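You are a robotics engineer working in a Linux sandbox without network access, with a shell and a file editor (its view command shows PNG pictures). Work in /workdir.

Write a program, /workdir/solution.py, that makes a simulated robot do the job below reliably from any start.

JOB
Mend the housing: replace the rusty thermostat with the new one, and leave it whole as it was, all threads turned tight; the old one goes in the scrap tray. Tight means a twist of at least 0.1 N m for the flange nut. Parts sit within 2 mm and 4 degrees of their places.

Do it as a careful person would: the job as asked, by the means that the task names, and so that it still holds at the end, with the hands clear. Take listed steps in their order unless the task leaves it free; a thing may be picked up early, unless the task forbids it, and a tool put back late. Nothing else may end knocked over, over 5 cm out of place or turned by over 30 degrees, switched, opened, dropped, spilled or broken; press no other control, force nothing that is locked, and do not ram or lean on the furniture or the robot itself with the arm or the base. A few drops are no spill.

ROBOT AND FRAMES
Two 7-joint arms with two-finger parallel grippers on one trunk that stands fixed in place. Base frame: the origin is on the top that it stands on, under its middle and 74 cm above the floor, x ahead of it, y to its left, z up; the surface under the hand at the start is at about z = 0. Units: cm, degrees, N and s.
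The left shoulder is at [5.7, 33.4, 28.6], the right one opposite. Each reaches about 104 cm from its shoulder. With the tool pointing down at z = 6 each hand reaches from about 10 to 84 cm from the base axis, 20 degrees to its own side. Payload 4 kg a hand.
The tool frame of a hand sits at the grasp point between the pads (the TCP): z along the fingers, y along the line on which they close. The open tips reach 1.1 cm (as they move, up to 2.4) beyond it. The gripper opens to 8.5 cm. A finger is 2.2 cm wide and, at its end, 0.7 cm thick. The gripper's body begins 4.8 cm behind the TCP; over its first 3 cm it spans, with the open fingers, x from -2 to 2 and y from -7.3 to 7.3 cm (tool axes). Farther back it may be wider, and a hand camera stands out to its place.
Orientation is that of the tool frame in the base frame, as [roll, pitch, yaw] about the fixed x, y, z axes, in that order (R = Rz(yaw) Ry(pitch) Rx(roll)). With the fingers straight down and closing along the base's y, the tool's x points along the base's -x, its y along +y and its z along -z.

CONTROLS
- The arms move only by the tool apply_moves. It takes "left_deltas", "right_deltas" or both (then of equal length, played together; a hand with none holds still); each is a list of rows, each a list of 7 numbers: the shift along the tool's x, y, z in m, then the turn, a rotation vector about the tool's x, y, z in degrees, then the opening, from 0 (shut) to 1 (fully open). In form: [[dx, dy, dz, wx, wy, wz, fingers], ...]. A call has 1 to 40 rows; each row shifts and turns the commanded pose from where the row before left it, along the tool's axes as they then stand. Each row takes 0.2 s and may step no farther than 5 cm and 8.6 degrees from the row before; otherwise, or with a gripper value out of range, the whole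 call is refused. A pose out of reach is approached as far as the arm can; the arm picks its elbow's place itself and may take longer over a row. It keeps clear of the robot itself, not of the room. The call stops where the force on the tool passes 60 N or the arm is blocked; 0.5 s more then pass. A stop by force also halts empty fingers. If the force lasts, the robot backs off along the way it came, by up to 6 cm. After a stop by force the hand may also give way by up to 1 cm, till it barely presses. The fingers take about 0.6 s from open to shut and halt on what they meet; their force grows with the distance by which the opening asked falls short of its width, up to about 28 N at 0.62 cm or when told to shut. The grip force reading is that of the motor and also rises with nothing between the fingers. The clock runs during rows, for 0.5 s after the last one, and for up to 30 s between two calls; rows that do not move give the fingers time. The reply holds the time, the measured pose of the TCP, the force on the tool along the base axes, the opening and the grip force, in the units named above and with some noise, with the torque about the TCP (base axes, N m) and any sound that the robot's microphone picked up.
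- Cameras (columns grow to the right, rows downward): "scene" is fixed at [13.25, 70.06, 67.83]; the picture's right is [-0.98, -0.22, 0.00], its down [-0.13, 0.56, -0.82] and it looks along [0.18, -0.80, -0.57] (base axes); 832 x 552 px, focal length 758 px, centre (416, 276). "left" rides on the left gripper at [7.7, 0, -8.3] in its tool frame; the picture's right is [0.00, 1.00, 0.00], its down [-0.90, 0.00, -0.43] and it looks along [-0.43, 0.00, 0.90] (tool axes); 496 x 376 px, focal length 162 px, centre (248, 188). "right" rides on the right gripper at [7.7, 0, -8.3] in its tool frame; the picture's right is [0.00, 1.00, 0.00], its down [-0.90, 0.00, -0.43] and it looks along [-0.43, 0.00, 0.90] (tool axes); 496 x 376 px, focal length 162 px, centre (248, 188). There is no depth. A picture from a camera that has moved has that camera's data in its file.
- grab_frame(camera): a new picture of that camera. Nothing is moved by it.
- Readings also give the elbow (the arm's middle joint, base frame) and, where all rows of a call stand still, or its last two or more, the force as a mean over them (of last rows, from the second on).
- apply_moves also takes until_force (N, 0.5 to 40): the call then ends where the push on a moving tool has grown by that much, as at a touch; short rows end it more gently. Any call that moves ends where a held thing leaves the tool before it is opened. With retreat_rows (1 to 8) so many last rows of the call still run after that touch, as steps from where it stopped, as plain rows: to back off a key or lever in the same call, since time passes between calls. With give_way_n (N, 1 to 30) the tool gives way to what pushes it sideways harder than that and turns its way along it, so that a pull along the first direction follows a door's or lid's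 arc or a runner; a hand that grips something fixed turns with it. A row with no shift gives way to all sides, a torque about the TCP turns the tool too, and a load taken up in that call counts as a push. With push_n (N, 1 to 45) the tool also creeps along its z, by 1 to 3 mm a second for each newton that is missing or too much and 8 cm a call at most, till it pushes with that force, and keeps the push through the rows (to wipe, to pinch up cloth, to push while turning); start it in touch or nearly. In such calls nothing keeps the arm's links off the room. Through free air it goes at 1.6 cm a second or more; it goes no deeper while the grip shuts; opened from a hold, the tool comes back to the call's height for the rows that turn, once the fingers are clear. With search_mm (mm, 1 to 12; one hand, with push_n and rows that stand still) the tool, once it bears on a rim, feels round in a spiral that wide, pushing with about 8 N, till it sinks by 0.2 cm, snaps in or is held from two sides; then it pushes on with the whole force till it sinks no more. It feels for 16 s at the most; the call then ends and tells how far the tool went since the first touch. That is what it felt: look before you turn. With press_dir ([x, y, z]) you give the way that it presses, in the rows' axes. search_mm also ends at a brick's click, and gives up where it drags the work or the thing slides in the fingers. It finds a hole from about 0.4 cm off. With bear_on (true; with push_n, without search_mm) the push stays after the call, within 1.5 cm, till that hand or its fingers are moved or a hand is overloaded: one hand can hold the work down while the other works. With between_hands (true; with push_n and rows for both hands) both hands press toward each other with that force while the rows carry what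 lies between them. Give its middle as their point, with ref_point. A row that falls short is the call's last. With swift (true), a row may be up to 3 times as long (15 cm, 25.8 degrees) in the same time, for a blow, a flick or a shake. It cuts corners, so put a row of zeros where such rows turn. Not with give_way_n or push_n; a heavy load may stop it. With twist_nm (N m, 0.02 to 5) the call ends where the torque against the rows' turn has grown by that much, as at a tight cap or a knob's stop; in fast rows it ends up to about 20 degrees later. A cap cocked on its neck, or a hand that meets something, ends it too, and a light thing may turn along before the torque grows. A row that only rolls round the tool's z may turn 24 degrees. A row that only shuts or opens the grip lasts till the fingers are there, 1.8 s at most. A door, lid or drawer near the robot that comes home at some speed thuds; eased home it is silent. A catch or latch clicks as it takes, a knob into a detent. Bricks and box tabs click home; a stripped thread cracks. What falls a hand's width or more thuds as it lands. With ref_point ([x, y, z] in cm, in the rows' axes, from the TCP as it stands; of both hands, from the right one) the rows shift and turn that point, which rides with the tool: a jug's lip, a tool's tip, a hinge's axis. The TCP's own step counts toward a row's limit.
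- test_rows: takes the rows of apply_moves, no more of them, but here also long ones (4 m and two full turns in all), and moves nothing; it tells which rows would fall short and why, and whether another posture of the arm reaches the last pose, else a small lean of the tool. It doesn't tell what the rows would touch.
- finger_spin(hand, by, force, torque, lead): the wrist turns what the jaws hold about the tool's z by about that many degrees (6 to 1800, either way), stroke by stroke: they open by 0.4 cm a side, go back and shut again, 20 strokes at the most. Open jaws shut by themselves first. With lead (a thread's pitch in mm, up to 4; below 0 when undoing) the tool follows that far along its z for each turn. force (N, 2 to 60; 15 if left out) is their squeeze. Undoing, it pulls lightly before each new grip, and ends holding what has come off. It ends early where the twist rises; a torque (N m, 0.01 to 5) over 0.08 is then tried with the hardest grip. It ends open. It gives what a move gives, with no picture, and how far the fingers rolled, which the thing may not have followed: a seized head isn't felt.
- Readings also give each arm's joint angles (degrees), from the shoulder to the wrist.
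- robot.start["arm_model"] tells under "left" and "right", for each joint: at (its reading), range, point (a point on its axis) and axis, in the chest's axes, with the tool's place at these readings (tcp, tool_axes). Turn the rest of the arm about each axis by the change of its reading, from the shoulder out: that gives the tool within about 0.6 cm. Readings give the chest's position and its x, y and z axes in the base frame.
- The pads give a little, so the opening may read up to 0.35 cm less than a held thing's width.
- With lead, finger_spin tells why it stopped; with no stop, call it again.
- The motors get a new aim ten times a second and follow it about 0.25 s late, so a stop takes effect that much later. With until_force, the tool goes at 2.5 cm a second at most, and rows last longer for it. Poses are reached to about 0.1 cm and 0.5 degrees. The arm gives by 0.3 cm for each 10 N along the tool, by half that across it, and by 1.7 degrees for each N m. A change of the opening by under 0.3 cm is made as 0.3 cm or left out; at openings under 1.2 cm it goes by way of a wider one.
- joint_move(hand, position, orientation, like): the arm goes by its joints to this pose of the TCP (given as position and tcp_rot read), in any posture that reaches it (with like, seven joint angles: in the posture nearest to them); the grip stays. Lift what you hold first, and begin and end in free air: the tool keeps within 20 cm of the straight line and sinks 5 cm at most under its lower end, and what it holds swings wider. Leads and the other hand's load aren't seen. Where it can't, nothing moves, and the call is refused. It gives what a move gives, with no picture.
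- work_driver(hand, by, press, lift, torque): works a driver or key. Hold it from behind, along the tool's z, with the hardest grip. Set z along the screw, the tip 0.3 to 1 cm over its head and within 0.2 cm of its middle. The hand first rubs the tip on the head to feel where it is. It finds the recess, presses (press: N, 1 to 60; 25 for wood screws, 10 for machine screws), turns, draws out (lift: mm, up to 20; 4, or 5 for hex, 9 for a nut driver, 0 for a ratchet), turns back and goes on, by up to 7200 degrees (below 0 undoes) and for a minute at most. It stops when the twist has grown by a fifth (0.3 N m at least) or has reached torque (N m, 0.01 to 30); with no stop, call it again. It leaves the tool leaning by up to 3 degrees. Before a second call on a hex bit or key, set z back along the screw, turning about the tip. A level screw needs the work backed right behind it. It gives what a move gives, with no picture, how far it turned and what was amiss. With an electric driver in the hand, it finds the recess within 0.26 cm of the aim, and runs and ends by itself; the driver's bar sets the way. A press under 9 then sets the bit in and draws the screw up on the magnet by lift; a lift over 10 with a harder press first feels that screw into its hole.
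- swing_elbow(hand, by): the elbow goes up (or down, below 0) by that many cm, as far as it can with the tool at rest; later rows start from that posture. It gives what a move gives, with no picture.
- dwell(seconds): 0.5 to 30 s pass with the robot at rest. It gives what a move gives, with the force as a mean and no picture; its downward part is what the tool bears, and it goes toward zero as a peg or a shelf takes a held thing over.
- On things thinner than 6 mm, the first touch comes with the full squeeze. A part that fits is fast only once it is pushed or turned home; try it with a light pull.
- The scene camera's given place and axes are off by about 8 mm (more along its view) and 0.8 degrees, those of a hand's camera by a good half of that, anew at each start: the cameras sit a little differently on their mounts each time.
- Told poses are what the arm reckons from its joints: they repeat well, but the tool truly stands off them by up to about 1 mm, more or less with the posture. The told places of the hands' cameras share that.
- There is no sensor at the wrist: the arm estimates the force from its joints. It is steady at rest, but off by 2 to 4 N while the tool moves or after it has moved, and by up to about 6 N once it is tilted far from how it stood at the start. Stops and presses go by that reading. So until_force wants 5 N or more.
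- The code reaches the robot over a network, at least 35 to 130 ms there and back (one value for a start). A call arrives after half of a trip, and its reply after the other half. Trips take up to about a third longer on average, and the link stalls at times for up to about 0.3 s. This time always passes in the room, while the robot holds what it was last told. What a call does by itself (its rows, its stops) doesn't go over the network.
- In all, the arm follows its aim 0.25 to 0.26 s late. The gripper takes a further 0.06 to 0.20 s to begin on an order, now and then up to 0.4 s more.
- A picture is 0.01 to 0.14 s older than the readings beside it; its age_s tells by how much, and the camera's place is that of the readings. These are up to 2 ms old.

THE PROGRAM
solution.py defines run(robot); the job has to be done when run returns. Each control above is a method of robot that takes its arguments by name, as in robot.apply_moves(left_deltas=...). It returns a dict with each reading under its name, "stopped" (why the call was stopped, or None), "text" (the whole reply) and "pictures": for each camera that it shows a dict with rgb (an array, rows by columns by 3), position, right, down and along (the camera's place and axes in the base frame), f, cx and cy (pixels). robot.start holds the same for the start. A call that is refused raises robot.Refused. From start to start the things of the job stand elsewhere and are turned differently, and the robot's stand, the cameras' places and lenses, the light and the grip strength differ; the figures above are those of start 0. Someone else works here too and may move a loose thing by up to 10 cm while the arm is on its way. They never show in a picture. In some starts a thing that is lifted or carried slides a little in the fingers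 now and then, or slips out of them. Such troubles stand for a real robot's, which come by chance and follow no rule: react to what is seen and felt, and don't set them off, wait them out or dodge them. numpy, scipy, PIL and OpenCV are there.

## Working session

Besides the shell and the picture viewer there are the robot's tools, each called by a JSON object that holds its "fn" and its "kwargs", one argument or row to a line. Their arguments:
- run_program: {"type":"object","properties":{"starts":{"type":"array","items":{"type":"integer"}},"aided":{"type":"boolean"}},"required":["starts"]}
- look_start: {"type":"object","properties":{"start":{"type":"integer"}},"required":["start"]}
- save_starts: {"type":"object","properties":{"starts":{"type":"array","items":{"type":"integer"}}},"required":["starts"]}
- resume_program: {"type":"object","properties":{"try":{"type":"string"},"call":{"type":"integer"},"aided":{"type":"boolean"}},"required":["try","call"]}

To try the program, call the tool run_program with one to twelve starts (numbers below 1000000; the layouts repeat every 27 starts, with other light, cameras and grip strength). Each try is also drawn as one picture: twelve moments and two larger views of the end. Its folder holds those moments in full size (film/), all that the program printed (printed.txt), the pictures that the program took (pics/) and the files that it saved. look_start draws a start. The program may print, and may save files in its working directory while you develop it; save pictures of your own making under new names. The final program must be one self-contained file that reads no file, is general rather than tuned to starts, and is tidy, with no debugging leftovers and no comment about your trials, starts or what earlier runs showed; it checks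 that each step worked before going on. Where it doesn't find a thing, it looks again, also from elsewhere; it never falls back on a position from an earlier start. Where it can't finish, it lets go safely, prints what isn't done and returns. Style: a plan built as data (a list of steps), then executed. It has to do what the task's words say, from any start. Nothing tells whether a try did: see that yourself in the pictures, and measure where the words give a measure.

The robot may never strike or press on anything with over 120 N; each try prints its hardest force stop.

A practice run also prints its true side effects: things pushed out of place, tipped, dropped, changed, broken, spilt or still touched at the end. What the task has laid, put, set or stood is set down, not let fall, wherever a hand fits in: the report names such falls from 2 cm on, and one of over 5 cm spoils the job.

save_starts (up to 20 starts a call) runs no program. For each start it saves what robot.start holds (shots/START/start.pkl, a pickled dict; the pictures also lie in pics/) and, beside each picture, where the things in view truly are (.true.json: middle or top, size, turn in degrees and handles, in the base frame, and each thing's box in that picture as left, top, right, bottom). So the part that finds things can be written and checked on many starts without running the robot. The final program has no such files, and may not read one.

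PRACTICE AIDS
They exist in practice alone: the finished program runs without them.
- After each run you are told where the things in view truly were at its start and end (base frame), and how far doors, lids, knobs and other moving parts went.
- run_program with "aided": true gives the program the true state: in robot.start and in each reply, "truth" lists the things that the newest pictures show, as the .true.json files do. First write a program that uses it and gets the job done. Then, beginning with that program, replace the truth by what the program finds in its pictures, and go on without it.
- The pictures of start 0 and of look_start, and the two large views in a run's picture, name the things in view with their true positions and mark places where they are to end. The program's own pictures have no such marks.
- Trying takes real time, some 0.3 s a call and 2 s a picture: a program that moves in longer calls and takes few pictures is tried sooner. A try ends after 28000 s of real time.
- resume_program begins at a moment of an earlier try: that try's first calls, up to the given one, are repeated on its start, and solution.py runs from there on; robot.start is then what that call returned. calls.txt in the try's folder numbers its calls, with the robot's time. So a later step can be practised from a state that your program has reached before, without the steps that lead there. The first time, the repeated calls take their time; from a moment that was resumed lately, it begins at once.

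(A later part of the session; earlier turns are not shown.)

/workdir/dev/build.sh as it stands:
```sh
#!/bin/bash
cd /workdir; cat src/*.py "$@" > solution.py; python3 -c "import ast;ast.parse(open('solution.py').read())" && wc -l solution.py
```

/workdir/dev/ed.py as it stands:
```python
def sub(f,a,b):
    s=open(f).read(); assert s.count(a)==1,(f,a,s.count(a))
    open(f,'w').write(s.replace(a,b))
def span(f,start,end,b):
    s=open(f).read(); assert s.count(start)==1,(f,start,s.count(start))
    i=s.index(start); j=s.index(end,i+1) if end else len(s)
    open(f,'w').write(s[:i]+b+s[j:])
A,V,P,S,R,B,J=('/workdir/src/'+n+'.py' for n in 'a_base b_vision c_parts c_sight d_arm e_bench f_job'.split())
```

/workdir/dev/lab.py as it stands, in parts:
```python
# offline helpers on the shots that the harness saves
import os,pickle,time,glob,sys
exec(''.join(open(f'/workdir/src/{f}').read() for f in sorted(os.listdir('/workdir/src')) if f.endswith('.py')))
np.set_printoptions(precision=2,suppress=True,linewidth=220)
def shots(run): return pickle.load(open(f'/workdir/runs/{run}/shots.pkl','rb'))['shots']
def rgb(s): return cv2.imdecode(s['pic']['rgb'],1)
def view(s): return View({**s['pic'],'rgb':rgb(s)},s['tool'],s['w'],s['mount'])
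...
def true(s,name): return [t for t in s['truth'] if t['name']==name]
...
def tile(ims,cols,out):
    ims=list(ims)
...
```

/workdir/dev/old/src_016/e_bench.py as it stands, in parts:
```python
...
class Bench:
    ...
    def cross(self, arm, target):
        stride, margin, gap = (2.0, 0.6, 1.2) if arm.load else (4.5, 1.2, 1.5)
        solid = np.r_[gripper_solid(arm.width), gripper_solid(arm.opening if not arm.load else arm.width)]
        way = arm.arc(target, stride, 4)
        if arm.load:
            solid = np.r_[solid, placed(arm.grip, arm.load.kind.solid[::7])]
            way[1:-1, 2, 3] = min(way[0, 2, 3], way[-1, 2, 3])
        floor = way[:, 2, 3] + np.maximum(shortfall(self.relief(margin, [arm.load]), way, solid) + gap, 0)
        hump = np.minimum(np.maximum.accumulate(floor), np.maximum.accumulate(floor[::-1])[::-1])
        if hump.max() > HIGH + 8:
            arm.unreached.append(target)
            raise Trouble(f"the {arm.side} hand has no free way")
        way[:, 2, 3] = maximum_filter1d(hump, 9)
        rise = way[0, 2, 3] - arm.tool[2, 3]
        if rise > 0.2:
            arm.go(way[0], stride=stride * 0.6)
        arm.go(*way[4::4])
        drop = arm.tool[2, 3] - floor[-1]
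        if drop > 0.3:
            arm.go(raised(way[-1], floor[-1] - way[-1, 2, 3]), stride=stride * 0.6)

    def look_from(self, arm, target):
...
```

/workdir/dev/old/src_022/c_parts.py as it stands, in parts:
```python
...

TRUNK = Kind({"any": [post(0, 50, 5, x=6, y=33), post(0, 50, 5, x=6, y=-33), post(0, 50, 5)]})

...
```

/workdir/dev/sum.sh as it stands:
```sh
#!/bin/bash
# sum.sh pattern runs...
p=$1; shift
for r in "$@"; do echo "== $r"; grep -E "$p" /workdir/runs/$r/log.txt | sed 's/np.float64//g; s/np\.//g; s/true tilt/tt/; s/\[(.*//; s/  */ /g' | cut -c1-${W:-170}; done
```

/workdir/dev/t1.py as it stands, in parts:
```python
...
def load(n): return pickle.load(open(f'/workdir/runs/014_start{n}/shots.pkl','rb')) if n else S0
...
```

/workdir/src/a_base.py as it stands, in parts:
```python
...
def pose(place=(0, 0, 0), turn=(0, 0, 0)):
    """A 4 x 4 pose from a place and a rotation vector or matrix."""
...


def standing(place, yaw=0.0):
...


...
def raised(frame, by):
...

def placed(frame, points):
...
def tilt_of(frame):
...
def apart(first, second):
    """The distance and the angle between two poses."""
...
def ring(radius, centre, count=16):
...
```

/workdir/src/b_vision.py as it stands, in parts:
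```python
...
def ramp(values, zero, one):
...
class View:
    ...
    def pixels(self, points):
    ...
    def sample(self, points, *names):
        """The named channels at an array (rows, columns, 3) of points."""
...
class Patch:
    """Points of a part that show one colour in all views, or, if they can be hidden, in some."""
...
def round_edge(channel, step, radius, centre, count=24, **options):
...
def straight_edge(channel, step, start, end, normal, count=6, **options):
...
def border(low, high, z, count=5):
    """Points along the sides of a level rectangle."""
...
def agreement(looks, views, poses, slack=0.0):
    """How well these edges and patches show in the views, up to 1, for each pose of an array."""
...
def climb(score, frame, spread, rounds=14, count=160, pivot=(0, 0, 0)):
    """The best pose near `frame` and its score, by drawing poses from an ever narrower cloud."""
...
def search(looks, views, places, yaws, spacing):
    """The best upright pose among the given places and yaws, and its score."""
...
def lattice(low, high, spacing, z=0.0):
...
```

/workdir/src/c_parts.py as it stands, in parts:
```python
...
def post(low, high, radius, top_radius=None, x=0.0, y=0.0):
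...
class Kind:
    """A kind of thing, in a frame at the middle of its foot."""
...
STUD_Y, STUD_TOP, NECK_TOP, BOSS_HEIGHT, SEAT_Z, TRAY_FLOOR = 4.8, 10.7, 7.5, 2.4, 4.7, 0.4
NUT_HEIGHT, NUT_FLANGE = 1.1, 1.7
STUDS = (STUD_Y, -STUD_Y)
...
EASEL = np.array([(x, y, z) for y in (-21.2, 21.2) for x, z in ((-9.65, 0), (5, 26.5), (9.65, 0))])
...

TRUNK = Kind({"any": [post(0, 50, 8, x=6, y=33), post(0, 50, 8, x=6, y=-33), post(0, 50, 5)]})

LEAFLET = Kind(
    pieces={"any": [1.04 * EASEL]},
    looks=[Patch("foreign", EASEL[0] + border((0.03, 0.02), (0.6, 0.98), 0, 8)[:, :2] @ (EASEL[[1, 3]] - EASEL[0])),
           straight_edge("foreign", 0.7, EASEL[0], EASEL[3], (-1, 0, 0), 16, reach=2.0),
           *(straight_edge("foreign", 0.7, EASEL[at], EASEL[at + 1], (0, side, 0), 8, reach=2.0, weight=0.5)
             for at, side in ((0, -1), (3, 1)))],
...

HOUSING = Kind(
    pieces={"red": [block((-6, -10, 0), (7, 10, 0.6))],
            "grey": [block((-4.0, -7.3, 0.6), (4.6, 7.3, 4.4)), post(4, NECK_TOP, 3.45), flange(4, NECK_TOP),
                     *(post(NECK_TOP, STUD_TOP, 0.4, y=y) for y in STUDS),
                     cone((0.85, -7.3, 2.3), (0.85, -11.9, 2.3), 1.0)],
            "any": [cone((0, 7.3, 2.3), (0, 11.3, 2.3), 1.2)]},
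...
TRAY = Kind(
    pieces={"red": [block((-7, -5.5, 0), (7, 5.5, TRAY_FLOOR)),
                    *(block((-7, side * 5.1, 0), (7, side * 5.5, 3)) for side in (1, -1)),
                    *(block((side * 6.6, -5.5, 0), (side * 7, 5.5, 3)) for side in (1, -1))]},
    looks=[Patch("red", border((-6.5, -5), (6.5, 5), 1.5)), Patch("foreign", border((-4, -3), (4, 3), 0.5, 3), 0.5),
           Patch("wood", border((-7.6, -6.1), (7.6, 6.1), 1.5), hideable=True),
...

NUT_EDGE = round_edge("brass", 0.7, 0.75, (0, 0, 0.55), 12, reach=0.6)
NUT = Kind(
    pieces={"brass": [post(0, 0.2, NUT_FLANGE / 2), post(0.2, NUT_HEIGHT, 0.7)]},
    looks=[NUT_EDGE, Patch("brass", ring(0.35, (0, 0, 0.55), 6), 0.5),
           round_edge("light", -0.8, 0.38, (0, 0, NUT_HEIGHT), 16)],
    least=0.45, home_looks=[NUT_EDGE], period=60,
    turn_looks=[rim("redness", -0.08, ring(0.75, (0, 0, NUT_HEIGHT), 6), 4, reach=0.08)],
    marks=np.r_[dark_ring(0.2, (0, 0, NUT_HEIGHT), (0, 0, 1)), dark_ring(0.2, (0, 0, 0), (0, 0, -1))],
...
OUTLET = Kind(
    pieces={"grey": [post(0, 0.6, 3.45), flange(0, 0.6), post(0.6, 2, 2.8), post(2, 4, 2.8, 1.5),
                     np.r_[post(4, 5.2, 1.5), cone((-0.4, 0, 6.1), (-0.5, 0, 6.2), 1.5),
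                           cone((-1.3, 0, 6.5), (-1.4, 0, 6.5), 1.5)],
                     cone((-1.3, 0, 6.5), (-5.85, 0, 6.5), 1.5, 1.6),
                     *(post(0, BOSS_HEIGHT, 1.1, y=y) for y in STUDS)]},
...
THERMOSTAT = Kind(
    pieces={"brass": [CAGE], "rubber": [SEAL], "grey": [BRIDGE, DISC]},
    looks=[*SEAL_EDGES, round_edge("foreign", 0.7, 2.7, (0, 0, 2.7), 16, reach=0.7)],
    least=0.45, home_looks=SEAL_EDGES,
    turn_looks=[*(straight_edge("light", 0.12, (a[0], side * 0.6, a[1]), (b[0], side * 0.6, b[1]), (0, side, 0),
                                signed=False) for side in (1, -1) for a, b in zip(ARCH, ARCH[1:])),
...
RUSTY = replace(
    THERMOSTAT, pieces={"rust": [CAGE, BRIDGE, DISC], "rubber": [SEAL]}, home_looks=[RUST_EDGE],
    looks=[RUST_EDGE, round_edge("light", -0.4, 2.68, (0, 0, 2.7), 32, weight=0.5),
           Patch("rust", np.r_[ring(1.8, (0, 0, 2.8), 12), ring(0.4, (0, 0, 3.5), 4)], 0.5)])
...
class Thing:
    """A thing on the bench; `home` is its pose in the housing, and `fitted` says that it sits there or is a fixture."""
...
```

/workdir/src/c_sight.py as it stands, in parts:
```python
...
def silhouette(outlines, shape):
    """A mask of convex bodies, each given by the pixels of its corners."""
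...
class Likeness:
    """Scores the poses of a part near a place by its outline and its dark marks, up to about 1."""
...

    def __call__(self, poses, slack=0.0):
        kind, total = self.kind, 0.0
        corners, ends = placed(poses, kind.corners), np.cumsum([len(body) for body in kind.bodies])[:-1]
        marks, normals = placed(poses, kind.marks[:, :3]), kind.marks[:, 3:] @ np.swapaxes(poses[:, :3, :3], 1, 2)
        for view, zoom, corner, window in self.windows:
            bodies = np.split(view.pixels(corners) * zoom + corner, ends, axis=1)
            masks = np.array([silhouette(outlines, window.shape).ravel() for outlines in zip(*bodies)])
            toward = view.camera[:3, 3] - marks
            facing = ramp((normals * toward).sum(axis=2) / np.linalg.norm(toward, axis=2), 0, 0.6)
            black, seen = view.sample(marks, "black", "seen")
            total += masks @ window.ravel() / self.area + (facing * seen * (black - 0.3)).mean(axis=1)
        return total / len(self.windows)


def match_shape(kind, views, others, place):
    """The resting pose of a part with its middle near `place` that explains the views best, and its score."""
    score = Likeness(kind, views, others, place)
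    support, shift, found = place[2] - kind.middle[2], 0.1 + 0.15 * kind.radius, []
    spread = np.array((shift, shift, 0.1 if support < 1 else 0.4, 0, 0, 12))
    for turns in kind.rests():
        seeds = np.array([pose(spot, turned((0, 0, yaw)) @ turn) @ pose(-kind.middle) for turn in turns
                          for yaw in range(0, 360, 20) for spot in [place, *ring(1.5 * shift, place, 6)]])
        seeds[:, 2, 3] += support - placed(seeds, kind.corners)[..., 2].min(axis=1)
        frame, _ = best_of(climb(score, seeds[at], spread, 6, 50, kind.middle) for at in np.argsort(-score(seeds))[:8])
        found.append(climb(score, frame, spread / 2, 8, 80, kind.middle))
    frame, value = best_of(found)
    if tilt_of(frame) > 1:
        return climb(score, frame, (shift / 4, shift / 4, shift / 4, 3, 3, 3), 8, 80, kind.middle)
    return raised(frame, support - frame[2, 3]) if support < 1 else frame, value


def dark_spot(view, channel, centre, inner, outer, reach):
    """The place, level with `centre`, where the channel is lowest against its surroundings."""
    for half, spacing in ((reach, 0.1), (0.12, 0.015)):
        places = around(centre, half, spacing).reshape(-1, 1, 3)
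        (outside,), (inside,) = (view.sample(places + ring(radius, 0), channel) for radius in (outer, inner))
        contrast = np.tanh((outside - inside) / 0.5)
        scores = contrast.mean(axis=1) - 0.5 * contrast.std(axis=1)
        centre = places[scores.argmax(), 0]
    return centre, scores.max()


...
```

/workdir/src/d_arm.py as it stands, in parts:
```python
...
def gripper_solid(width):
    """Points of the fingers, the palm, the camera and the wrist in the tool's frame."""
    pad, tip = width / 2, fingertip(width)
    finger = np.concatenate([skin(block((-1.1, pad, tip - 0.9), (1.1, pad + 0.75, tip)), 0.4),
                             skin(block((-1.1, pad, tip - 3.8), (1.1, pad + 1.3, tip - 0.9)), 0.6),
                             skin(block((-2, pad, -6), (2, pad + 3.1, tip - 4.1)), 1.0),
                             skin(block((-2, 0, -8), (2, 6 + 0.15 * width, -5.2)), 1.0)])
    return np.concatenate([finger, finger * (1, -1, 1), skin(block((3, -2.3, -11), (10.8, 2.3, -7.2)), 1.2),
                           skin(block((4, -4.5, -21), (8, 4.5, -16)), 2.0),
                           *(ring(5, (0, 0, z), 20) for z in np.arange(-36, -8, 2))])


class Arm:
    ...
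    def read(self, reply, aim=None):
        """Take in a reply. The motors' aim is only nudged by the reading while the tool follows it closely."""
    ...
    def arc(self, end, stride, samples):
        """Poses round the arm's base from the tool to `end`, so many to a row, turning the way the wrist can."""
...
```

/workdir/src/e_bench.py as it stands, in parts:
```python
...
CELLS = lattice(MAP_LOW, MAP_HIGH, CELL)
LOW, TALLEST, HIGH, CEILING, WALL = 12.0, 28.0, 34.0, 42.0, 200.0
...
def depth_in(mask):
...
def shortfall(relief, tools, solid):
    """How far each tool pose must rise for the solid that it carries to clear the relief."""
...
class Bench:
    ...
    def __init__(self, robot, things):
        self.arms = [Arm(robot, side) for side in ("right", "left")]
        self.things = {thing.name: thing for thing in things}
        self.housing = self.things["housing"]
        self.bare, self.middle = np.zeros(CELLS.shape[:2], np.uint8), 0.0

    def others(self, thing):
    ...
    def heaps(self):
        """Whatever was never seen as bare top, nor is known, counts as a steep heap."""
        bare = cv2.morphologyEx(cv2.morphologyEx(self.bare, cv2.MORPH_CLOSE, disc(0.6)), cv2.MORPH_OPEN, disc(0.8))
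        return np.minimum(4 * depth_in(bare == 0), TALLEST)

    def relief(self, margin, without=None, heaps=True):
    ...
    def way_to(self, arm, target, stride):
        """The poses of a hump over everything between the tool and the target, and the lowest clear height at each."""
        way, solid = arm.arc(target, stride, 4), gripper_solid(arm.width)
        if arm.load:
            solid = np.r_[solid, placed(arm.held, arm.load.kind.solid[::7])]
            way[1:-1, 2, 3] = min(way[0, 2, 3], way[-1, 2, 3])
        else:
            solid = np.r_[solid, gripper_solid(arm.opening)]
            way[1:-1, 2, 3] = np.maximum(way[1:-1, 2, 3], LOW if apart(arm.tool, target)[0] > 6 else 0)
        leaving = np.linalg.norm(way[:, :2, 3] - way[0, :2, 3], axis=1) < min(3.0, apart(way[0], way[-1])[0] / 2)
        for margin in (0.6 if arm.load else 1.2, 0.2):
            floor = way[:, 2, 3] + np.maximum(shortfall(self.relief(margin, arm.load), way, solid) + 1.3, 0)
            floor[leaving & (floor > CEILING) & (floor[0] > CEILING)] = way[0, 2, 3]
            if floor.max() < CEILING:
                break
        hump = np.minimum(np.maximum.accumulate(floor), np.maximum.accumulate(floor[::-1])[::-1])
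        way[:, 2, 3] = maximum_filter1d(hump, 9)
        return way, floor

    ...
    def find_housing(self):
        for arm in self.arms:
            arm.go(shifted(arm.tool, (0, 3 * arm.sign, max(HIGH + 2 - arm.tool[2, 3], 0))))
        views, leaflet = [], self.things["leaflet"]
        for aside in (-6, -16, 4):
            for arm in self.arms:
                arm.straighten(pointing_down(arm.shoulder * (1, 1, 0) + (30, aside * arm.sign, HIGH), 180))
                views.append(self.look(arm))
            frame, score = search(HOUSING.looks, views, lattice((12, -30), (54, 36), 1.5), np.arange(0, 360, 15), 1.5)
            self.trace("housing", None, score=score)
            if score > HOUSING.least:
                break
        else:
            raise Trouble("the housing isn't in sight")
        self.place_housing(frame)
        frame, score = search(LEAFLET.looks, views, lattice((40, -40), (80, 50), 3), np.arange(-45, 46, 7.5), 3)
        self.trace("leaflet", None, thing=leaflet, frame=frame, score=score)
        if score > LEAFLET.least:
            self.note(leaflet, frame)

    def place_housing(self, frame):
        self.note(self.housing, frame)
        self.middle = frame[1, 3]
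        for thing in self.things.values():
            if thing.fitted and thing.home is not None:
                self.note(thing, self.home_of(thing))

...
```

```bash
cd /workdir && cat > /tmp/e3.py <<'EOF'
exec(open('/workdir/dev/ed.py').read())
span(P,'''    looks=[Patch("foreign", EASEL[0] + border((0.03, 0.02), (0.6''','''HOUSING = Kind(''','''    looks=[Patch("foreign", EASEL[0] + border((0.03, 0.02), (0.25, 0.98), 0, 8)[:, :2] @ (EASEL[[1, 3]] - EASEL[0])),
           straight_edge("foreign", 0.7, EASEL[0], EASEL[3], (-1, 0, 0), 16, reach=2.0),
           *(straight_edge("foreign", 0.7, EASEL[at], 0.75 * EASEL[at] + 0.25 * EASEL[at + 1], (0, side, 0), 8,
                           reach=2.0, weight=0.5) for at, side in ((0, -1), (3, 1)))],
    least=0.4)

''')
sub(B,'''        frame, score = search(LEAFLET.looks, views, lattice((40, -40), (80, 50), 3), np.arange(-45, 46, 7.5), 3)
''','''        behind = lattice((frame[0, 3] + 14, -40), (80, 50), 3)
        frame, score = search(LEAFLET.looks, views, behind, np.arange(-45, 46, 7.5), 3)
''')
sub(P,'post(0, 50, 8, x=6, y=33), post(0, 50, 8, x=6, y=-33)','post(0, 50, 5, x=6, y=33), post(0, 50, 5, x=6, y=-33)')
sub(R,'''*(ring(5, (0, 0, z), 20) for z in np.arange(-36, -8, 2))])''','''*(ring(5, (0, 0, z), 20) for z in np.arange(-36, -8, 2)), ring(8.5, (0, 0, -34), 24)])''')
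span(B,'''        way, solid = arm.arc(target, stride, 4), gripper_solid(arm.width)''','''        hump = np.minimum(''','''        way = arm.arc(target, stride, 4)
        first = last = gripper_solid(arm.width)
        if arm.load:
            first = last = np.r_[first, placed(arm.held, arm.load.kind.solid[::7])]
            way[1:-1, 2, 3] = min(way[0, 2, 3], way[-1, 2, 3])
        else:
            last = gripper_solid(arm.opening)
            way[1:-1, 2, 3] = np.maximum(way[1:-1, 2, 3], LOW if apart(arm.tool, target)[0] > 6 else 0)
        early = min(24, len(way) // 2)
        leaving = np.linalg.norm(way[:, :2, 3] - way[0, :2, 3], axis=1) < min(3.0, apart(way[0], way[-1])[0] / 2)
        for margin in (0.6 if arm.load else 1.2, 0.2):
            relief = self.relief(margin, arm.load)
            rise = np.r_[shortfall(relief, way[:early], np.r_[first, last]), shortfall(relief, way[early:], last)]
            floor = way[:, 2, 3] + np.maximum(rise + 1.3, 0)
            floor[leaving & (floor > CEILING) & (floor[0] > CEILING)] = way[0, 2, 3]
            if floor.max() < CEILING:
                break
''')
sub(B,'''        """Whatever was never seen as bare top, nor is known, counts as a steep heap."""''','''        """Whatever was never seen as bare top, nor is known, counts as a heap: steep near the work, sheer far from it."""''')
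sub(B,'''        return np.minimum(4 * depth_in(bare == 0), TALLEST)
''','''        return np.minimum(self.slopes * depth_in(bare == 0), TALLEST)
''')
sub(B,'''        self.bare, self.middle = np.zeros(CELLS.shape[:2], np.uint8), 0.0
''','''        self.bare, self.middle, self.slopes = np.zeros(CELLS.shape[:2], np.uint8), 0.0, 4.0
''')
sub(B,'''        self.middle = frame[1, 3]
''','''        self.middle = frame[1, 3]
        self.slopes = np.float32(4 + 16 * ramp(np.linalg.norm(CELLS - frame[:3, 3], axis=2), 36, 44))
''')
EOF
python3 /tmp/e3.py && cat > dev/a15.py <<'EOF'
exec(open('/workdir/dev/lab.py').read())
K={'first nut':NUT,'second nut':NUT,'outlet':OUTLET,'new thermostat':THERMOSTAT,'rusty thermostat':RUSTY,'tray':TRAY,'housing':HOUSING,'leaflet':LEAFLET,'trunk':TRUNK}
N={"first nut": "flange nut", "second nut": "flange nut", "outlet": "water outlet"}
import re
rows=[]
for r in sorted(glob.glob('/workdir/runs/02[1-5]_*')):
    if not os.path.exists(r+'/shots.pkl'): continue
    S=shots(os.path.basename(r))
    counts=[int(re.search(r"'views': (\d)",l).group(1)) for l in open(r+'/log.txt') if 'EXAMINED' in l]
    E=[(i,t) for i,s in enumerate(S) for t in s.get('tags',[]) if t[0]=='examined']
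    for (i,t),n in zip(E,counts):
        name,frame,score=t[1:4]; kind=K[name]
        if score<0.2: continue
        V=[view(s) for s in S[i-n+1:i+1]]
        others=[Thing(k,K[k],pose=p) for k,(p,known,_) in S[i]['things'].items() if known and k!=name]
        place=placed(frame,kind.middle)
        L=Likeness(kind,V,others,place)
        corners,ends=placed(frame[None],kind.corners),np.cumsum([len(b) for b in kind.bodies])[:-1]
        sp=[]
        for v,zoom,corner,window in L.windows:
            bodies=np.split(v.pixels(corners)*zoom+corner,ends,axis=1)
            m=silhouette([b[0] for b in bodies],window.shape)
            halo=cv2.dilate(m,np.ones((13,13),np.uint8))-cv2.dilate(m,np.ones((5,5),np.uint8))
            sp.append(np.maximum(window,0)[halo>0].mean() if halo.any() else 0)
        tr=[x for s in S[i-n+1:i+1] for x in s['truth'] if x['name']==N.get(name,name)]
        err=min([np.linalg.norm(np.array(x['centre'])-place) for x in tr],default=-1)
        rows.append((name[-6:],round(np.mean(sp),2),round(score,2),round(err,1),round(tilt_of(frame)),os.path.basename(r)[1:3]+'_'+r[-2:],np.round(place)))
rows.sort(key=lambda x:-x[1])
for x in rows[:34]: print(*x)
print(len(rows), np.percentile([x[1] for x in rows[34:]],[50,90,100]))
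print('low true',[x[:6] for x in rows if x[2]<0.6 and 0<=x[3]<2])
print('false',[x[:6] for x in rows if x[3]>=2])
EOF
timeout 550 python3 dev/a15.py 2>&1 | sed 's/np.float[0-9]*//g'
```

```text
mostat 0.88 1.38 -1 0 25_62 [68.  3.  2.]
mostat 0.79 1.19 -1 0 25_62 [71. 16.  2.]
mostat 0.75 1.42 -1 0 25_62 [65. 17.  2.]
mostat 0.68 1.35 -1 0 25_62 [59. 17.  2.]
mostat 0.61 1.01 -1 0 25_62 [ 69. -17.   2.]
mostat 0.37 0.34 45.5 0 22_39 [-12. -16.   2.]
mostat 0.31 0.37 57.8 137 22_36 [-10.  59.   4.]
nd nut 0.07 0.24 52.7 0 21_31 [14. 59.  0.]
mostat 0.03 0.57 0.6 0 22_41 [28. 23.  2.]
mostat 0.03 0.41 0.6 65 22_41 [17. 27.  3.]
mostat 0.02 0.92 0.3 0 22_37 [17. 29.  2.]
mostat 0.02 0.91 0.3 0 22_40 [12. 13.  2.]
mostat 0.02 0.98 -1 0 25_51 [29. 15.  2.]
mostat 0.02 0.79 -1 0 25_55 [23. 23.  2.]
mostat 0.01 0.65 0.3 0 21_31 [30. 13.  2.]
mostat 0.01 0.92 0.3 0 21_32 [24. 22.  2.]
mostat 0.01 0.91 0.3 0 21_32 [23. 23.  2.]
mostat 0.01 0.89 0.3 0 21_33 [28. 17.  2.]
st nut 0.01 1.05 0.2 0 21_33 [38. 13.  0.]
st nut 0.01 1.07 0.2 0 21_33 [38. 13.  0.]
mostat 0.01 1.02 0.4 0 21_35 [46. 21.  2.]
outlet 0.01 1.09 0.8 0 22_37 [16.  4.  3.]
mostat 0.01 0.92 0.3 0 22_37 [19. 25.  2.]
mostat 0.01 0.59 0.1 0 22_38 [23. 10.  2.]
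outlet 0.01 1.01 0.5 0 22_41 [23. 19.  3.]
mostat 0.01 0.99 0.3 0 22_41 [22. 28.  2.]
outlet 0.01 1.1 -1 0 25_51 [15.  3.  3.]
mostat 0.01 1.02 -1 0 25_58 [30. 13.  2.]
mostat 0.01 0.84 -1 0 25_59 [24. 22.  2.]
mostat 0.01 0.74 -1 0 25_60 [28. 17.  2.]
mostat 0.0 0.88 0.3 0 21_30 [14. 24.  2.]
st nut 0.0 0.98 0.2 0 21_30 [32. 22.  0.]
nd nut 0.0 0.72 0.1 103 21_30 [22.  2.  1.]
nd nut 0.0 0.93 0.2 0 21_30 [22.  3.  0.]
134 [0. 0. 0.]
low true [('mostat', (0.03), (0.57), (0.6), 0, '22_41'), ('mostat', (0.03), (0.41), (0.6), 65, '22_41'), ('mostat', (0.01), (0.59), (0.1), 0, '22_38'), ('mostat', (0.0), (0.4), (0.6), 70, '21_30'), ('nd nut', (0.0), (0.58), (0.2), 0, '21_31'), ('mostat', (0.0), (0.53), (0.4), 68, '22_37'), ('st nut', (0.0), (0.54), (0.1), 100, '22_38'), ('mostat', (0.0), (0.58), (0.2), 0, '22_38'), ('mostat', (0.0), (0.53), (0.4), 68, '22_38'), ('st nut', (0.0), (0.51), (0.1), 99, '22_40'), ('st nut', (0.0), (0.55), (0.3), 0, '22_41')]
false [('mostat', (0.37), (0.34), (45.5), 0, '22_39'), ('mostat', (0.31), (0.37), (57.8), 137, '22_36'), ('nd nut', (0.07), (0.24), (52.7), 0, '21_31'), ('mostat', (0.0), (0.3), (15.7), 70, '21_31'), ('mostat', (0.0), (0.29), (15.8), 74, '21_31'), ('mostat', (0.0), (0.29), (15.7), 70, '21_31'), ('mostat', (0.0), (0.29), (15.6), 70, '21_31'), ('mostat', (0.0), (0.29), (15.7), 71, '21_31'), ('mostat', (0.0), (0.29), (15.9), 74, '21_31'), ('mostat', (0.0), (0.29), (15.7), 70, '21_31'), ('mostat', (0.0), (0.29), (21.2), 72, '22_37'), ('mostat', (0.0), (0.34), (14.3), 78, '22_38'), ('mostat', (0.0), (0.32), (11.8), 77, '22_41'), ('mostat', (0.0), (0.32), (23.0), 75, '22_41')]
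```

```bash
cd /workdir && cat > /tmp/e4.py <<'EOF'
exec(open('/workdir/dev/ed.py').read())
span(S,'''    def __call__(self, poses, slack=0.0):''','''def match_shape(''','''    def masks(self, poses):
        """For each view: the view, its window round the part, and the part's mask in that window at each pose."""
        corners, ends = placed(poses, self.kind.corners), np.cumsum([len(body) for body in self.kind.bodies])[:-1]
        for view, zoom, corner, window in self.windows:
            bodies = np.split(view.pixels(corners) * zoom + corner, ends, axis=1)
            yield view, window, np.array([silhouette(outlines, window.shape) for outlines in zip(*bodies)])

    def __call__(self, poses, slack=0.0):
        kind, total = self.kind, 0.0
        marks, normals = placed(poses, kind.marks[:, :3]), kind.marks[:, 3:] @ np.swapaxes(poses[:, :3, :3], 1, 2)
        for view, window, masks in self.masks(poses):
            toward = view.camera[:3, 3] - marks
            facing = ramp((normals * toward).sum(axis=2) / np.linalg.norm(toward, axis=2), 0, 0.6)
            black, seen = view.sample(marks, "black", "seen")
            total += masks.reshape(len(poses), -1) @ window.ravel() / self.area
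            total += (facing * seen * (black - 0.3)).mean(axis=1)
        return total / len(self.windows)

    def spill(self, frame):
        """How much of the part's colours goes on beyond its outline, as it does on some larger thing."""
        shares = []
        for _, window, (mask,) in self.masks(frame[None]):
            halo = cv2.dilate(mask, np.ones((13, 13), np.uint8)) - cv2.dilate(mask, np.ones((5, 5), np.uint8))
            shares.append((np.maximum(window, 0) * halo).sum() / (halo.sum() + 1))
        return np.mean(shares)


''')
span(S,'''    if tilt_of(frame) > 1:
        return climb(''','''def dark_spot(''','''    if tilt_of(frame) > 1:
        frame, value = climb(score, frame, (shift / 4, shift / 4, shift / 4, 3, 3, 3), 8, 80, kind.middle)
    elif support < 1:
        frame = raised(frame, support - frame[2, 3])
    return frame, value - 3 * score.spill(frame)


''')
EOF
python3 /tmp/e4.py && cat > dev/a16.py <<'EOF'
exec(open('/workdir/dev/lab.py').read())
L=[Patch("brass", np.r_[ring(0.52,(0,0,NUT_HEIGHT),12), ring(0.55,(0,0,0.6),12)])]
P,Ab=[],[]
for r in sorted(glob.glob('/workdir/runs/02[015]_*')):
    if not os.path.exists(r+'/shots.pkl'): continue
    S=shots(os.path.basename(r))
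    for i,s in enumerate(S):
        for t in s.get('tags',[]):
            if t[0]!='checked' or 'thermo' in t[1]: continue
            V=[view(x) for x in S[i-1:i+1]]; h=s['things']['housing'][0]
            if 'nut' in t[1]:
                home=h@standing((0,STUD_Y if 'first' in t[1] else -STUD_Y,9.9))
                P.append((round(t[3],2),round(agreement(L,V,home[None])[0],2)))
            else:
                for y in STUDS: Ab.append(round(agreement(L,V,(h@standing((0,y,9.9)))[None])[0],2))
print(sorted(P)); print(sorted(Ab))
EOF
timeout 550 python3 dev/a16.py 2>&1 | sed 's/np.float[0-9]*//g; s/[()]//g'
```

```text
[0.0, 0.0, 0.21, 0.57, 0.27, 0.48, 0.27, 0.56, 0.3, 0.54, 0.32, 0.46, 0.33, 0.61, 0.36, 0.49, 0.4, 0.58, 0.41, 0.59, 0.42, 0.47, 0.42, 0.59, 0.42, 0.64, 0.44, 0.42, 0.44, 0.58, 0.45, 0.67, 0.47, 0.6, 0.5, 0.54, 0.51, 0.5, 0.51, 0.69, 0.53, 0.51, 0.54, 0.53, 0.54, 0.55, 0.54, 0.62, 0.55, 0.49, 0.55, 0.63, 0.55, 0.63, 0.57, 0.63, 0.58, 0.45, 0.58, 0.53, 0.59, 0.6, 0.6, 0.63, 0.62, 0.62, 0.65, 0.7, 0.66, 0.63]
[0.0, 0.0, 0.0, 0.0, 0.0, 0.0, 0.0, 0.0, 0.0, 0.0, 0.0, 0.0, 0.0, 0.0, 0.0, 0.0, 0.0, 0.0, 0.0, 0.0, 0.0, 0.0, 0.0, 0.0, 0.0, 0.0, 0.0, 0.0, 0.0, 0.0, 0.0, 0.0, 0.0, 0.0]
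```

```bash
cd /workdir && cat > /tmp/e5.py <<'EOF'
exec(open('/workdir/dev/ed.py').read())
sub(P,'''NUT_EDGE = round_edge("brass", 0.7, 0.75, (0, 0, 0.55), 12, reach=0.6)
''','')
sub(P,'''    looks=[NUT_EDGE, Patch(''','''    looks=[round_edge("brass", 0.7, 0.75, (0, 0, 0.55), 12, reach=0.6), Patch(''')
sub(P,'''    least=0.45, home_looks=[NUT_EDGE], period=60,
''','''    least=0.45, period=60,
    home_looks=[Patch("brass", np.r_[ring(0.52, (0, 0, NUT_HEIGHT), 12), ring(0.55, (0, 0, 0.6), 12)])],
''')
EOF
python3 /tmp/e5.py && dev/build.sh dev/harness.py && timeout 300 python3 dev/dry.py 2>&1 | cut -c1-130 | head -4; grep -n "0.00" runs/021_*/log.txt | grep CHECKED | cut -c1-200
```

```text
1664 solution.py
    chose {'starts': 12, 'cost': np.float64(4.365458471960362), 'grip': (1.28, np.float64(180.0), np.float64(0.0))}
first nut right 0.1678166389465332 [array([32., 23.,  0.]), array([40., 23.,  0.]), array([23., 11.,  0.]), array([36., 24.,  0.])
    chose {'starts': 4, 'cost': np.float64(4.802042918063509), 'grip': (3.0, np.float64(180.0), np.float64(0.0))}
outlet right 0.10284066200256348 [array([19.,  6.,  0.]), array([19.,  2.,  0.]), array([19., 10.,  0.]), array([19., -2.,  0.]), 
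runs/021_start35/log.txt:373: 1008.8 #284 CHECKED  second nut est [35.94  6.13  9.9 ] -0 tilt 0 ERR [-0.06 -9.67  0.  ] -8.1 true tilt 0 score 0.00 
```

{"fn": "run_program", "kwargs": {
  "starts": [55,62,63,64,65,66,67,68,69,70,71,72]
}}

```text
start 55: the program ran to its end; ended at 1207 s after 276 calls; force stops 0; side effects: none; picture: runs/026_start55/film.png
truly, at the start (base frame, cm): new thermostat middle [22.9, 22.5, 2.3], turned 118.0 degrees; water outlet middle [29.8, 11.0, 11.5], turned -90.0 degrees; flange nut middle [31.0, 15.8, 10.5], turned -90.0 degrees; flange nut middle [31.0, 6.2, 10.5], turned -90.0 degrees; scrap tray top [16.5, -6.2, 0.4], turned -62.0 degrees; leaflet middle [51.1, 6.5, 13.3], turned -95.0 degrees
truly, at the end (base frame, cm): new thermostat middle [31.0, 11.0, 7.0], turned 90.0 degrees; water outlet middle [29.8, 11.1, 11.5], turned -90.0 degrees; flange nut middle [31.0, 15.8, 10.5], turned -52.0 degrees; flange nut middle [31.0, 6.2, 10.5], turned -39.0 degrees; rusty thermostat middle [16.9, -5.7, 2.7], turned -76.0 degrees; scrap tray top [16.5, -6.2, 0.4], turned -62.0 degrees
To seat the new thermostat: the fingers didn't close on the new thermostat.
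end 1207.2 s, 276 calls, 64 pictures, cpu 14

start 62: the program ran to its end; ended at 1135 s after 269 calls; force stops 0; side effects: none; picture: runs/026_start62/film.png
truly, at the start (base frame, cm): new thermostat middle [45.7, 20.6, 2.3], turned 33.0 degrees; water outlet middle [34.8, 11.0, 11.5], turned -90.0 degrees; flange nut middle [36.0, 15.8, 10.5], turned -90.0 degrees; flange nut middle [36.0, 6.2, 10.5], turned -90.0 degrees; scrap tray top [38.9, -15.2, 0.4], turned -86.0 degrees; scrap tray middle [38.9, -15.2, 1.5], turned -86.0 degrees; leaflet middle [63.9, -2.1, 13.3], turned -90.0 degrees
truly, at the end (base frame, cm): water outlet middle [34.7, 10.9, 11.5], turned -90.0 degrees; flange nut middle [36.0, 15.8, 10.5], turned -21.0 degrees; flange nut middle [36.0, 6.2, 10.5], turned -7.0 degrees; rusty thermostat middle [38.6, -14.6, 2.7], turned -102.0 degrees; scrap tray top [38.9, -15.2, 0.4], turned -86.0 degrees; scrap tray middle [38.9, -15.2, 1.5], turned -86.0 degrees; rust loosener can middle [75.2, -31.0, 11.0], turned -95.0 degrees; thread seal bottle middle [74.0, -43.5, 8.7], turned -81.0 degrees
end 1134.5 s, 269 calls, 61 pictures, cpu 12

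start 63: the program ran to its end; ended at 1157 s after 250 calls; force stops 0; side effects: none; picture: runs/026_start63/film.png
truly, at the start (base frame, cm): new thermostat middle [27.9, 15.4, 2.3], turned 175.0 degrees; water outlet middle [34.8, 16.0, 11.5], turned -90.0 degrees; flange nut middle [36.0, 20.8, 10.5], turned -90.0 degrees; flange nut middle [36.0, 11.2, 10.5], turned -90.0 degrees; scrap tray top [17.2, -1.7, 0.4], turned -70.0 degrees; leaflet middle [65.6, 22.5, 13.3], turned -90.0 degrees
truly, at the end (base frame, cm): new thermostat middle [36.0, 15.9, 7.0], turned 90.0 degrees; water outlet middle [34.8, 16.1, 11.5], turned -90.0 degrees; flange nut middle [36.0, 20.8, 10.5], turned 126.0 degrees; flange nut middle [36.0, 11.2, 10.5], turned -8.0 degrees; rusty thermostat middle [17.6, -1.1, 2.7], turned -83.0 degrees; scrap tray top [17.2, -1.7, 0.4], turned -70.0 degrees; rust loosener can middle [75.2, -26.0, 11.0], turned -95.0 degrees
end 1157.1 s, 250 calls, 57 pictures, cpu 12

start 64: the program ran to its end; ended at 820 s after 279 calls; force stops 0; side effects: none; picture: runs/026_start64/film.png
truly, at the start (base frame, cm): new thermostat middle [17.2, 29.0, 2.3], turned 18.0 degrees; water outlet middle [24.8, 11.0, 11.5], turned -90.0 degrees; flange nut middle [26.0, 15.8, 10.5], turned -90.0 degrees; flange nut middle [26.0, 6.2, 10.5], turned -90.0 degrees; scrap tray top [29.5, -16.9, 0.4], turned -115.0 degrees; leaflet middle [54.2, -1.3, 13.3], turned -93.0 degrees; scrap tray middle [29.5, -16.9, 1.5], turned -115.0 degrees
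truly, at the end (base frame, cm): new thermostat middle [18.0, 28.0, 2.3], turned -12.0 degrees; water outlet middle [17.9, -7.0, 4.0], turned -91.0 degrees; flange nut middle [39.0, 16.0, 0.6], turned -30.0 degrees; flange nut middle [39.0, 6.0, 0.6], turned -30.0 degrees; rusty thermostat middle [29.5, -16.3, 2.7], turned -115.0 degrees; scrap tray top [29.5, -16.9, 0.4], turned -115.0 degrees; rust loosener can middle [65.2, -31.0, 11.0], turned -95.0 degrees; thread seal bottle middle [64.0, -43.5, 8.7], turned -81.0 degrees; scrap tray middle [29.5, -16.9, 1.5], turned -115.0 degrees
To seat the new thermostat: the right hand has no free way.
To seat the new thermostat: the right hand has no free way.
To seat the new thermostat: the right hand has no free way.
To seat the new thermostat: the right hand has no free way.
To seat the new thermostat: the right hand has no free way.
To seat the new thermostat: the right hand has no free way.
To seat the new thermostat: the right hand has no free way.
To seat the new thermostat: the right hand has no free way.
Not done: seat the new thermostat; put the outlet back; screw the first nut on; screw the second nut on; see that the rusty thermostat is still in the tray
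end 820.0 s, 279 calls, 68 pictures, cpu 33

start 65: the program ran to its end; ended at 1274 s after 289 calls; force stops 0; side effects: none; picture: runs/026_start65/film.png
truly, at the start (base frame, cm): new thermostat middle [20.4, 22.7, 2.3], turned -152.0 degrees; water outlet middle [34.8, 6.0, 11.5], turned -90.0 degrees; flange nut middle [36.0, 10.8, 10.5], turned -90.0 degrees; flange nut middle [36.0, 1.2, 10.5], turned -90.0 degrees; scrap tray top [19.6, -15.5, 0.4], turned -58.0 degrees; leaflet middle [58.6, 0.9, 13.3], turned -89.0 degrees
truly, at the end (base frame, cm): water outlet middle [34.8, 5.9, 11.5], turned -89.0 degrees; flange nut middle [36.0, 10.8, 10.5], turned 3.0 degrees; flange nut middle [36.0, 1.2, 10.5], turned 142.0 degrees; rusty thermostat middle [20.0, -14.8, 2.7], turned -118.0 degrees; rust loosener can middle [75.2, -36.0, 11.0], turned -95.0 degrees; thread seal bottle middle [74.0, -48.5, 8.7], turned -81.0 degrees
To take the second nut off: the second nut doesn't come off.
To screw the first nut on: the first nut isn't where it was.
end 1274.2 s, 289 calls, 62 pictures, cpu 14

start 66: the program ran to its end; ended at 1205 s after 298 calls; force stops 0; side effects: none; picture: runs/026_start66/film.png
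truly, at the start (base frame, cm): new thermostat middle [24.2, 10.9, 2.3], turned -38.0 degrees; water outlet middle [34.8, 11.0, 11.5], turned -90.0 degrees; flange nut middle [36.0, 15.8, 10.5], turned -90.0 degrees; flange nut middle [36.0, 6.2, 10.5], turned -90.0 degrees; scrap tray top [39.7, -16.0, 0.4], turned -58.0 degrees; leaflet middle [63.3, 5.2, 13.3], turned -86.0 degrees; scrap tray middle [39.7, -16.0, 1.5], turned -58.0 degrees
truly, at the end (base frame, cm): new thermostat middle [36.0, 11.1, 7.0], turned -90.0 degrees; water outlet middle [34.8, 11.1, 11.5], turned -90.0 degrees; flange nut middle [36.0, 15.8, 10.5], turned 10.0 degrees; flange nut middle [36.0, 6.2, 10.5], turned -6.0 degrees; rusty thermostat middle [39.8, -15.2, 2.7], turned -117.0 degrees; scrap tray top [39.7, -16.0, 0.4], turned -58.0 degrees; scrap tray middle [39.7, -16.0, 1.5], turned -58.0 degrees; rust loosener can middle [75.2, -31.0, 11.0], turned -95.0 degrees; thread seal bottle middle [74.0, -43.5, 8.7], turned -81.0 degrees
To take the first nut off: the first nut slipped out.
To take the second nut off: the second nut slipped out.
To screw the first nut on: the first nut slipped out.
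end 1204.5 s, 298 calls, 72 pictures, cpu 16

start 67: the program ran to its end; ended at 1118 s after 236 calls; force stops 0; side effects: none; picture: runs/026_start67/film.png
truly, at the start (base frame, cm): new thermostat middle [11.6, 13.3, 2.3], turned -141.0 degrees; water outlet middle [34.8, 6.0, 11.5], turned -90.0 degrees; flange nut middle [36.0, 10.8, 10.5], turned -90.0 degrees; flange nut middle [36.0, 1.2, 10.5], turned -90.0 degrees; scrap tray top [21.3, -10.7, 0.4], turned -103.0 degrees; leaflet middle [66.1, 15.8, 13.3], turned -98.0 degrees; scrap tray middle [21.3, -10.7, 1.5], turned -103.0 degrees
truly, at the end (base frame, cm): new thermostat middle [36.0, 6.0, 7.0], turned -90.0 degrees; water outlet middle [34.8, 6.0, 11.5], turned -90.0 degrees; flange nut middle [36.0, 10.8, 10.5], turned -22.0 degrees; flange nut middle [36.0, 1.2, 10.5], turned -37.0 degrees; rusty thermostat middle [21.8, -10.3, 2.7], turned -88.0 degrees; scrap tray top [21.3, -10.7, 0.4], turned -103.0 degrees
end 1117.9 s, 236 calls, 54 pictures, cpu 11

start 68: the program ran to its end; ended at 1169 s after 247 calls; force stops 0; side effects: none; picture: runs/026_start68/film.png
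truly, at the start (base frame, cm): new thermostat middle [26.1, 28.1, 2.3], turned 94.0 degrees; water outlet middle [34.8, 16.0, 11.5], turned -90.0 degrees; flange nut middle [36.0, 20.8, 10.5], turned -90.0 degrees; flange nut middle [36.0, 11.2, 10.5], turned -90.0 degrees; scrap tray top [30.7, -6.1, 0.4], turned -69.0 degrees; leaflet middle [54.3, 6.9, 13.3], turned -99.0 degrees; scrap tray middle [30.7, -6.1, 1.5], turned -69.0 degrees
truly, at the end (base frame, cm): water outlet middle [34.7, 16.0, 11.5], turned -90.0 degrees; flange nut middle [36.0, 20.8, 10.5], turned 6.0 degrees; flange nut middle [36.0, 11.2, 10.5], turned -16.0 degrees; rusty thermostat middle [31.2, -5.4, 2.7], turned -114.0 degrees; scrap tray top [30.7, -6.1, 0.4], turned -69.0 degrees; scrap tray middle [30.7, -6.1, 1.5], turned -69.0 degrees
end 1169.0 s, 247 calls, 54 pictures, cpu 11

start 69: the program ran to its end; ended at 1126 s after 237 calls; force stops 0; side effects: none; picture: runs/026_start69/film.png
truly, at the start (base frame, cm): new thermostat middle [31.9, 33.1, 2.3], turned 15.0 degrees; water outlet middle [34.8, 16.0, 11.5], turned -90.0 degrees; flange nut middle [36.0, 20.8, 10.5], turned -90.0 degrees; flange nut middle [36.0, 11.2, 10.5], turned -90.0 degrees; scrap tray top [38.6, -9.6, 0.4], turned -62.0 degrees; scrap tray middle [38.6, -9.6, 1.5], turned -62.0 degrees; leaflet middle [63.6, 5.3, 13.3], turned -91.0 degrees
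truly, at the end (base frame, cm): water outlet middle [34.8, 15.9, 11.5], turned -90.0 degrees; flange nut middle [36.0, 20.8, 10.5], turned -52.0 degrees; flange nut middle [36.0, 11.2, 10.5], turned -11.0 degrees; rusty thermostat middle [38.7, -8.9, 2.7], turned -108.0 degrees; scrap tray top [38.6, -9.6, 0.4], turned -62.0 degrees; scrap tray middle [38.6, -9.6, 1.5], turned -62.0 degrees
end 1125.8 s, 237 calls, 54 pictures, cpu 11

start 70: the program ran to its end; ended at 1164 s after 281 calls; force stops 0; side effects: none; picture: runs/026_start70/film.png
truly, at the start (base frame, cm): new thermostat middle [39.9, 27.7, 2.3], turned -159.0 degrees; water outlet middle [34.8, 16.0, 11.5], turned -90.0 degrees; flange nut middle [36.0, 20.8, 10.5], turned -90.0 degrees; flange nut middle [36.0, 11.2, 10.5], turned -90.0 degrees; scrap tray top [39.4, -6.7, 0.4], turned -90.0 degrees; scrap tray middle [39.4, -6.7, 1.5], turned -90.0 degrees; leaflet middle [60.4, 27.3, 13.3], turned -83.0 degrees; rust loosener can middle [75.2, -26.0, 11.0], turned -95.0 degrees
truly, at the end (base frame, cm): water outlet middle [34.8, 16.0, 11.5], turned -90.0 degrees; flange nut middle [36.0, 20.8, 10.5], turned -36.0 degrees; flange nut middle [36.0, 11.2, 10.5], turned 21.0 degrees; rusty thermostat middle [39.5, -6.3, 2.7], turned -106.0 degrees; scrap tray top [39.4, -6.7, 0.4], turned -90.0 degrees; scrap tray middle [39.4, -6.7, 1.5], turned -90.0 degrees; rust loosener can middle [75.2, -26.0, 11.0], turned -95.0 degrees
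To take the first nut off: the first nut slipped out.
end 1163.5 s, 281 calls, 65 pictures, cpu 13

start 71: the program ran to its end; ended at 1154 s after 257 calls; force stops 0; side effects: none; picture: runs/026_start71/film.png
truly, at the start (base frame, cm): new thermostat middle [20.8, 2.7, 2.3], turned -99.0 degrees; water outlet middle [34.8, 6.0, 11.5], turned -90.0 degrees; flange nut middle [36.0, 10.8, 10.5], turned -90.0 degrees; flange nut middle [36.0, 1.2, 10.5], turned -90.0 degrees; scrap tray top [34.0, -14.6, 0.4], turned -117.0 degrees; leaflet middle [57.4, 16.0, 13.3], turned -91.0 degrees; scrap tray middle [34.0, -14.6, 1.5], turned -117.0 degrees
truly, at the end (base frame, cm): new thermostat middle [36.0, 6.1, 7.0], turned -90.0 degrees; water outlet middle [34.9, 6.0, 11.5], turned -90.0 degrees; flange nut middle [36.0, 10.8, 10.5], turned -23.0 degrees; flange nut middle [36.0, 1.2, 10.5], turned 18.0 degrees; rusty thermostat middle [34.1, -14.1, 2.7], turned -115.0 degrees; scrap tray top [34.0, -14.6, 0.4], turned -117.0 degrees; scrap tray middle [34.0, -14.6, 1.5], turned -117.0 degrees
To take the second nut off: the second nut slipped out.
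end 1153.9 s, 257 calls, 59 pictures, cpu 12

start 72: the program ran to its end; ended at 1185 s after 288 calls; force stops 0; side effects: none; picture: runs/026_start72/film.png
truly, at the start (base frame, cm): new thermostat middle [28.4, 41.7, 2.3], turned -122.0 degrees; water outlet middle [29.8, 16.0, 11.5], turned -90.0 degrees; flange nut middle [31.0, 20.8, 10.5], turned -90.0 degrees; flange nut middle [31.0, 11.2, 10.5], turned -90.0 degrees; scrap tray top [11.4, 18.7, 0.4], turned 81.0 degrees; leaflet middle [53.9, 28.7, 13.3], turned -106.0 degrees
truly, at the end (base frame, cm): water outlet middle [29.8, 15.9, 11.5], turned -90.0 degrees; flange nut middle [31.0, 20.8, 10.5], turned -55.0 degrees; flange nut middle [31.0, 11.2, 10.5], turned 21.0 degrees; rusty thermostat middle [11.9, 18.7, 2.7], turned -98.0 degrees; scrap tray top [11.4, 18.7, 0.4], turned 81.0 degrees
To put the rusty thermostat in the tray: the right hand has no free way.
end 1185.4 s, 288 calls, 66 pictures, cpu 16
```

```bash
cd /workdir && W=175 dev/sum.sh 'TROUBLE|GONE|BLOB|EXAMINED|HOVER|CLOSED|CHOSE|LET GO|HOLD' 026_start64 | sed 's/CHOSE\(.*\)starts.:/CH\1/' | awk '/rusty/{f=1} f' | head -36
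```

```text
 568.1 #118 CH rusty thermostat est [25.93 10.95 4.7 ] 90 tilt 0 {' 4, 'cost': (9.576084754144594), 'grip': (1.2, (180.0), (0.0))}
 577.4 #124 CLOSED r rusty thermostat est [25.93 10.95 4.7 ] 90 tilt 0 w 1.2 
 583.1 #127 HOLD r rusty thermostat est [ 29.43 -16.32 1.32] 65 tilt 0 w 1.2 score 0.65 
 591.3 #134 LET GO r rusty thermostat est [ 29.38 -16.31 0.4 ] 61 tilt 0 w 3.0 score 0.83 
 591.3 #134 CH new thermostat est [17.12 28.92 0. ] 20 tilt 0 {' 0, 'cost': inf, 'grip': None}
 591.3 #134 CH new thermostat est [17.12 28.92 0. ] 20 tilt 0 {' 0, 'cost': inf, 'grip': None}
 591.3 #134 CH new thermostat est [17.12 28.92 0. ] 20 tilt 0 {' 1348, 'cost': (2.77671117670926), 'grip': (5.4, (165.0), (0.7500002845912151))}
 605.3 #141 CLOSED r new thermostat est [17.12 28.92 0. ] 20 tilt 0 w 5.35 
 614.3 #150 LET GO r new thermostat est [17.95 27.94 0. ] 28 tilt 0 w 7.12 score 0.79 
 622.6 #153 TROUBLE the left hand has no free way []
 622.6 #153 TROUBLE the left hand has no free way []
 622.6 #153 TROUBLE the left hand has no free way []
 622.6 #153 TROUBLE the left hand has no free way []
 632.1 #158 BLOB new thermostat est [16.7 27.84 1.98] -0 tilt 0 score 0.65 
 636.3 #161 TROUBLE the right hand has no free way []
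 636.3 #161 TROUBLE the right hand has no free way []
 640.4 #164 TROUBLE the right hand has no free way []
 640.4 #164 TROUBLE the right hand has no free way []
 640.4 #164 TROUBLE the right hand has no free way []
 640.4 #164 EXAMINED new thermostat est [17.84 28. 0. ] -108 tilt 0 score 0.84 {'views': 2}
 640.4 #164 CH new thermostat est [17.89 27.94 0. ] -152 tilt 0 {' 0, 'cost': inf, 'grip': None}
 640.4 #164 CH new thermostat est [17.89 27.94 0. ] -152 tilt 0 {' 0, 'cost': inf, 'grip': None}
 640.4 #164 CH new thermostat est [17.89 27.94 0. ] -152 tilt 0 {' 1704, 'cost': (2.266412229623069), 'grip': (5.4, (165.0), (0.7500002845912151))}
 653.3 #170 CLOSED r new thermostat est [17.89 27.94 0. ] -152 tilt 0 w 5.35 
 662.0 #179 LET GO r new thermostat est [17.96 28.05 0. ] -150 tilt 0 w 7.12 score 0.77 
 662.0 #179 TROUBLE the right hand has no free way []
 662.0 #179 TROUBLE the right hand has no free way []
 662.0 #179 TROUBLE the right hand has no free way []
 665.6 #182 BLOB new thermostat est [17.55 28.69 1.98] -0 tilt 0 score 0.51 
 668.7 #185 TROUBLE the right hand has no free way []
 668.7 #185 TROUBLE the right hand has no free way []
 671.9 #187 TROUBLE the right hand has no free way []
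 671.9 #187 TROUBLE the right hand has no free way []
 671.9 #187 TROUBLE the right hand has no free way []
 671.9 #187 EXAMINED new thermostat est [17.87 28.05 0. ] 68 tilt 0 score 0.81 {'views': 2}
 671.9 #187 CH new thermostat est [17.92 28.01 0. ] 32 tilt 0 {' 0, 'cost': inf, 'grip': None}
```

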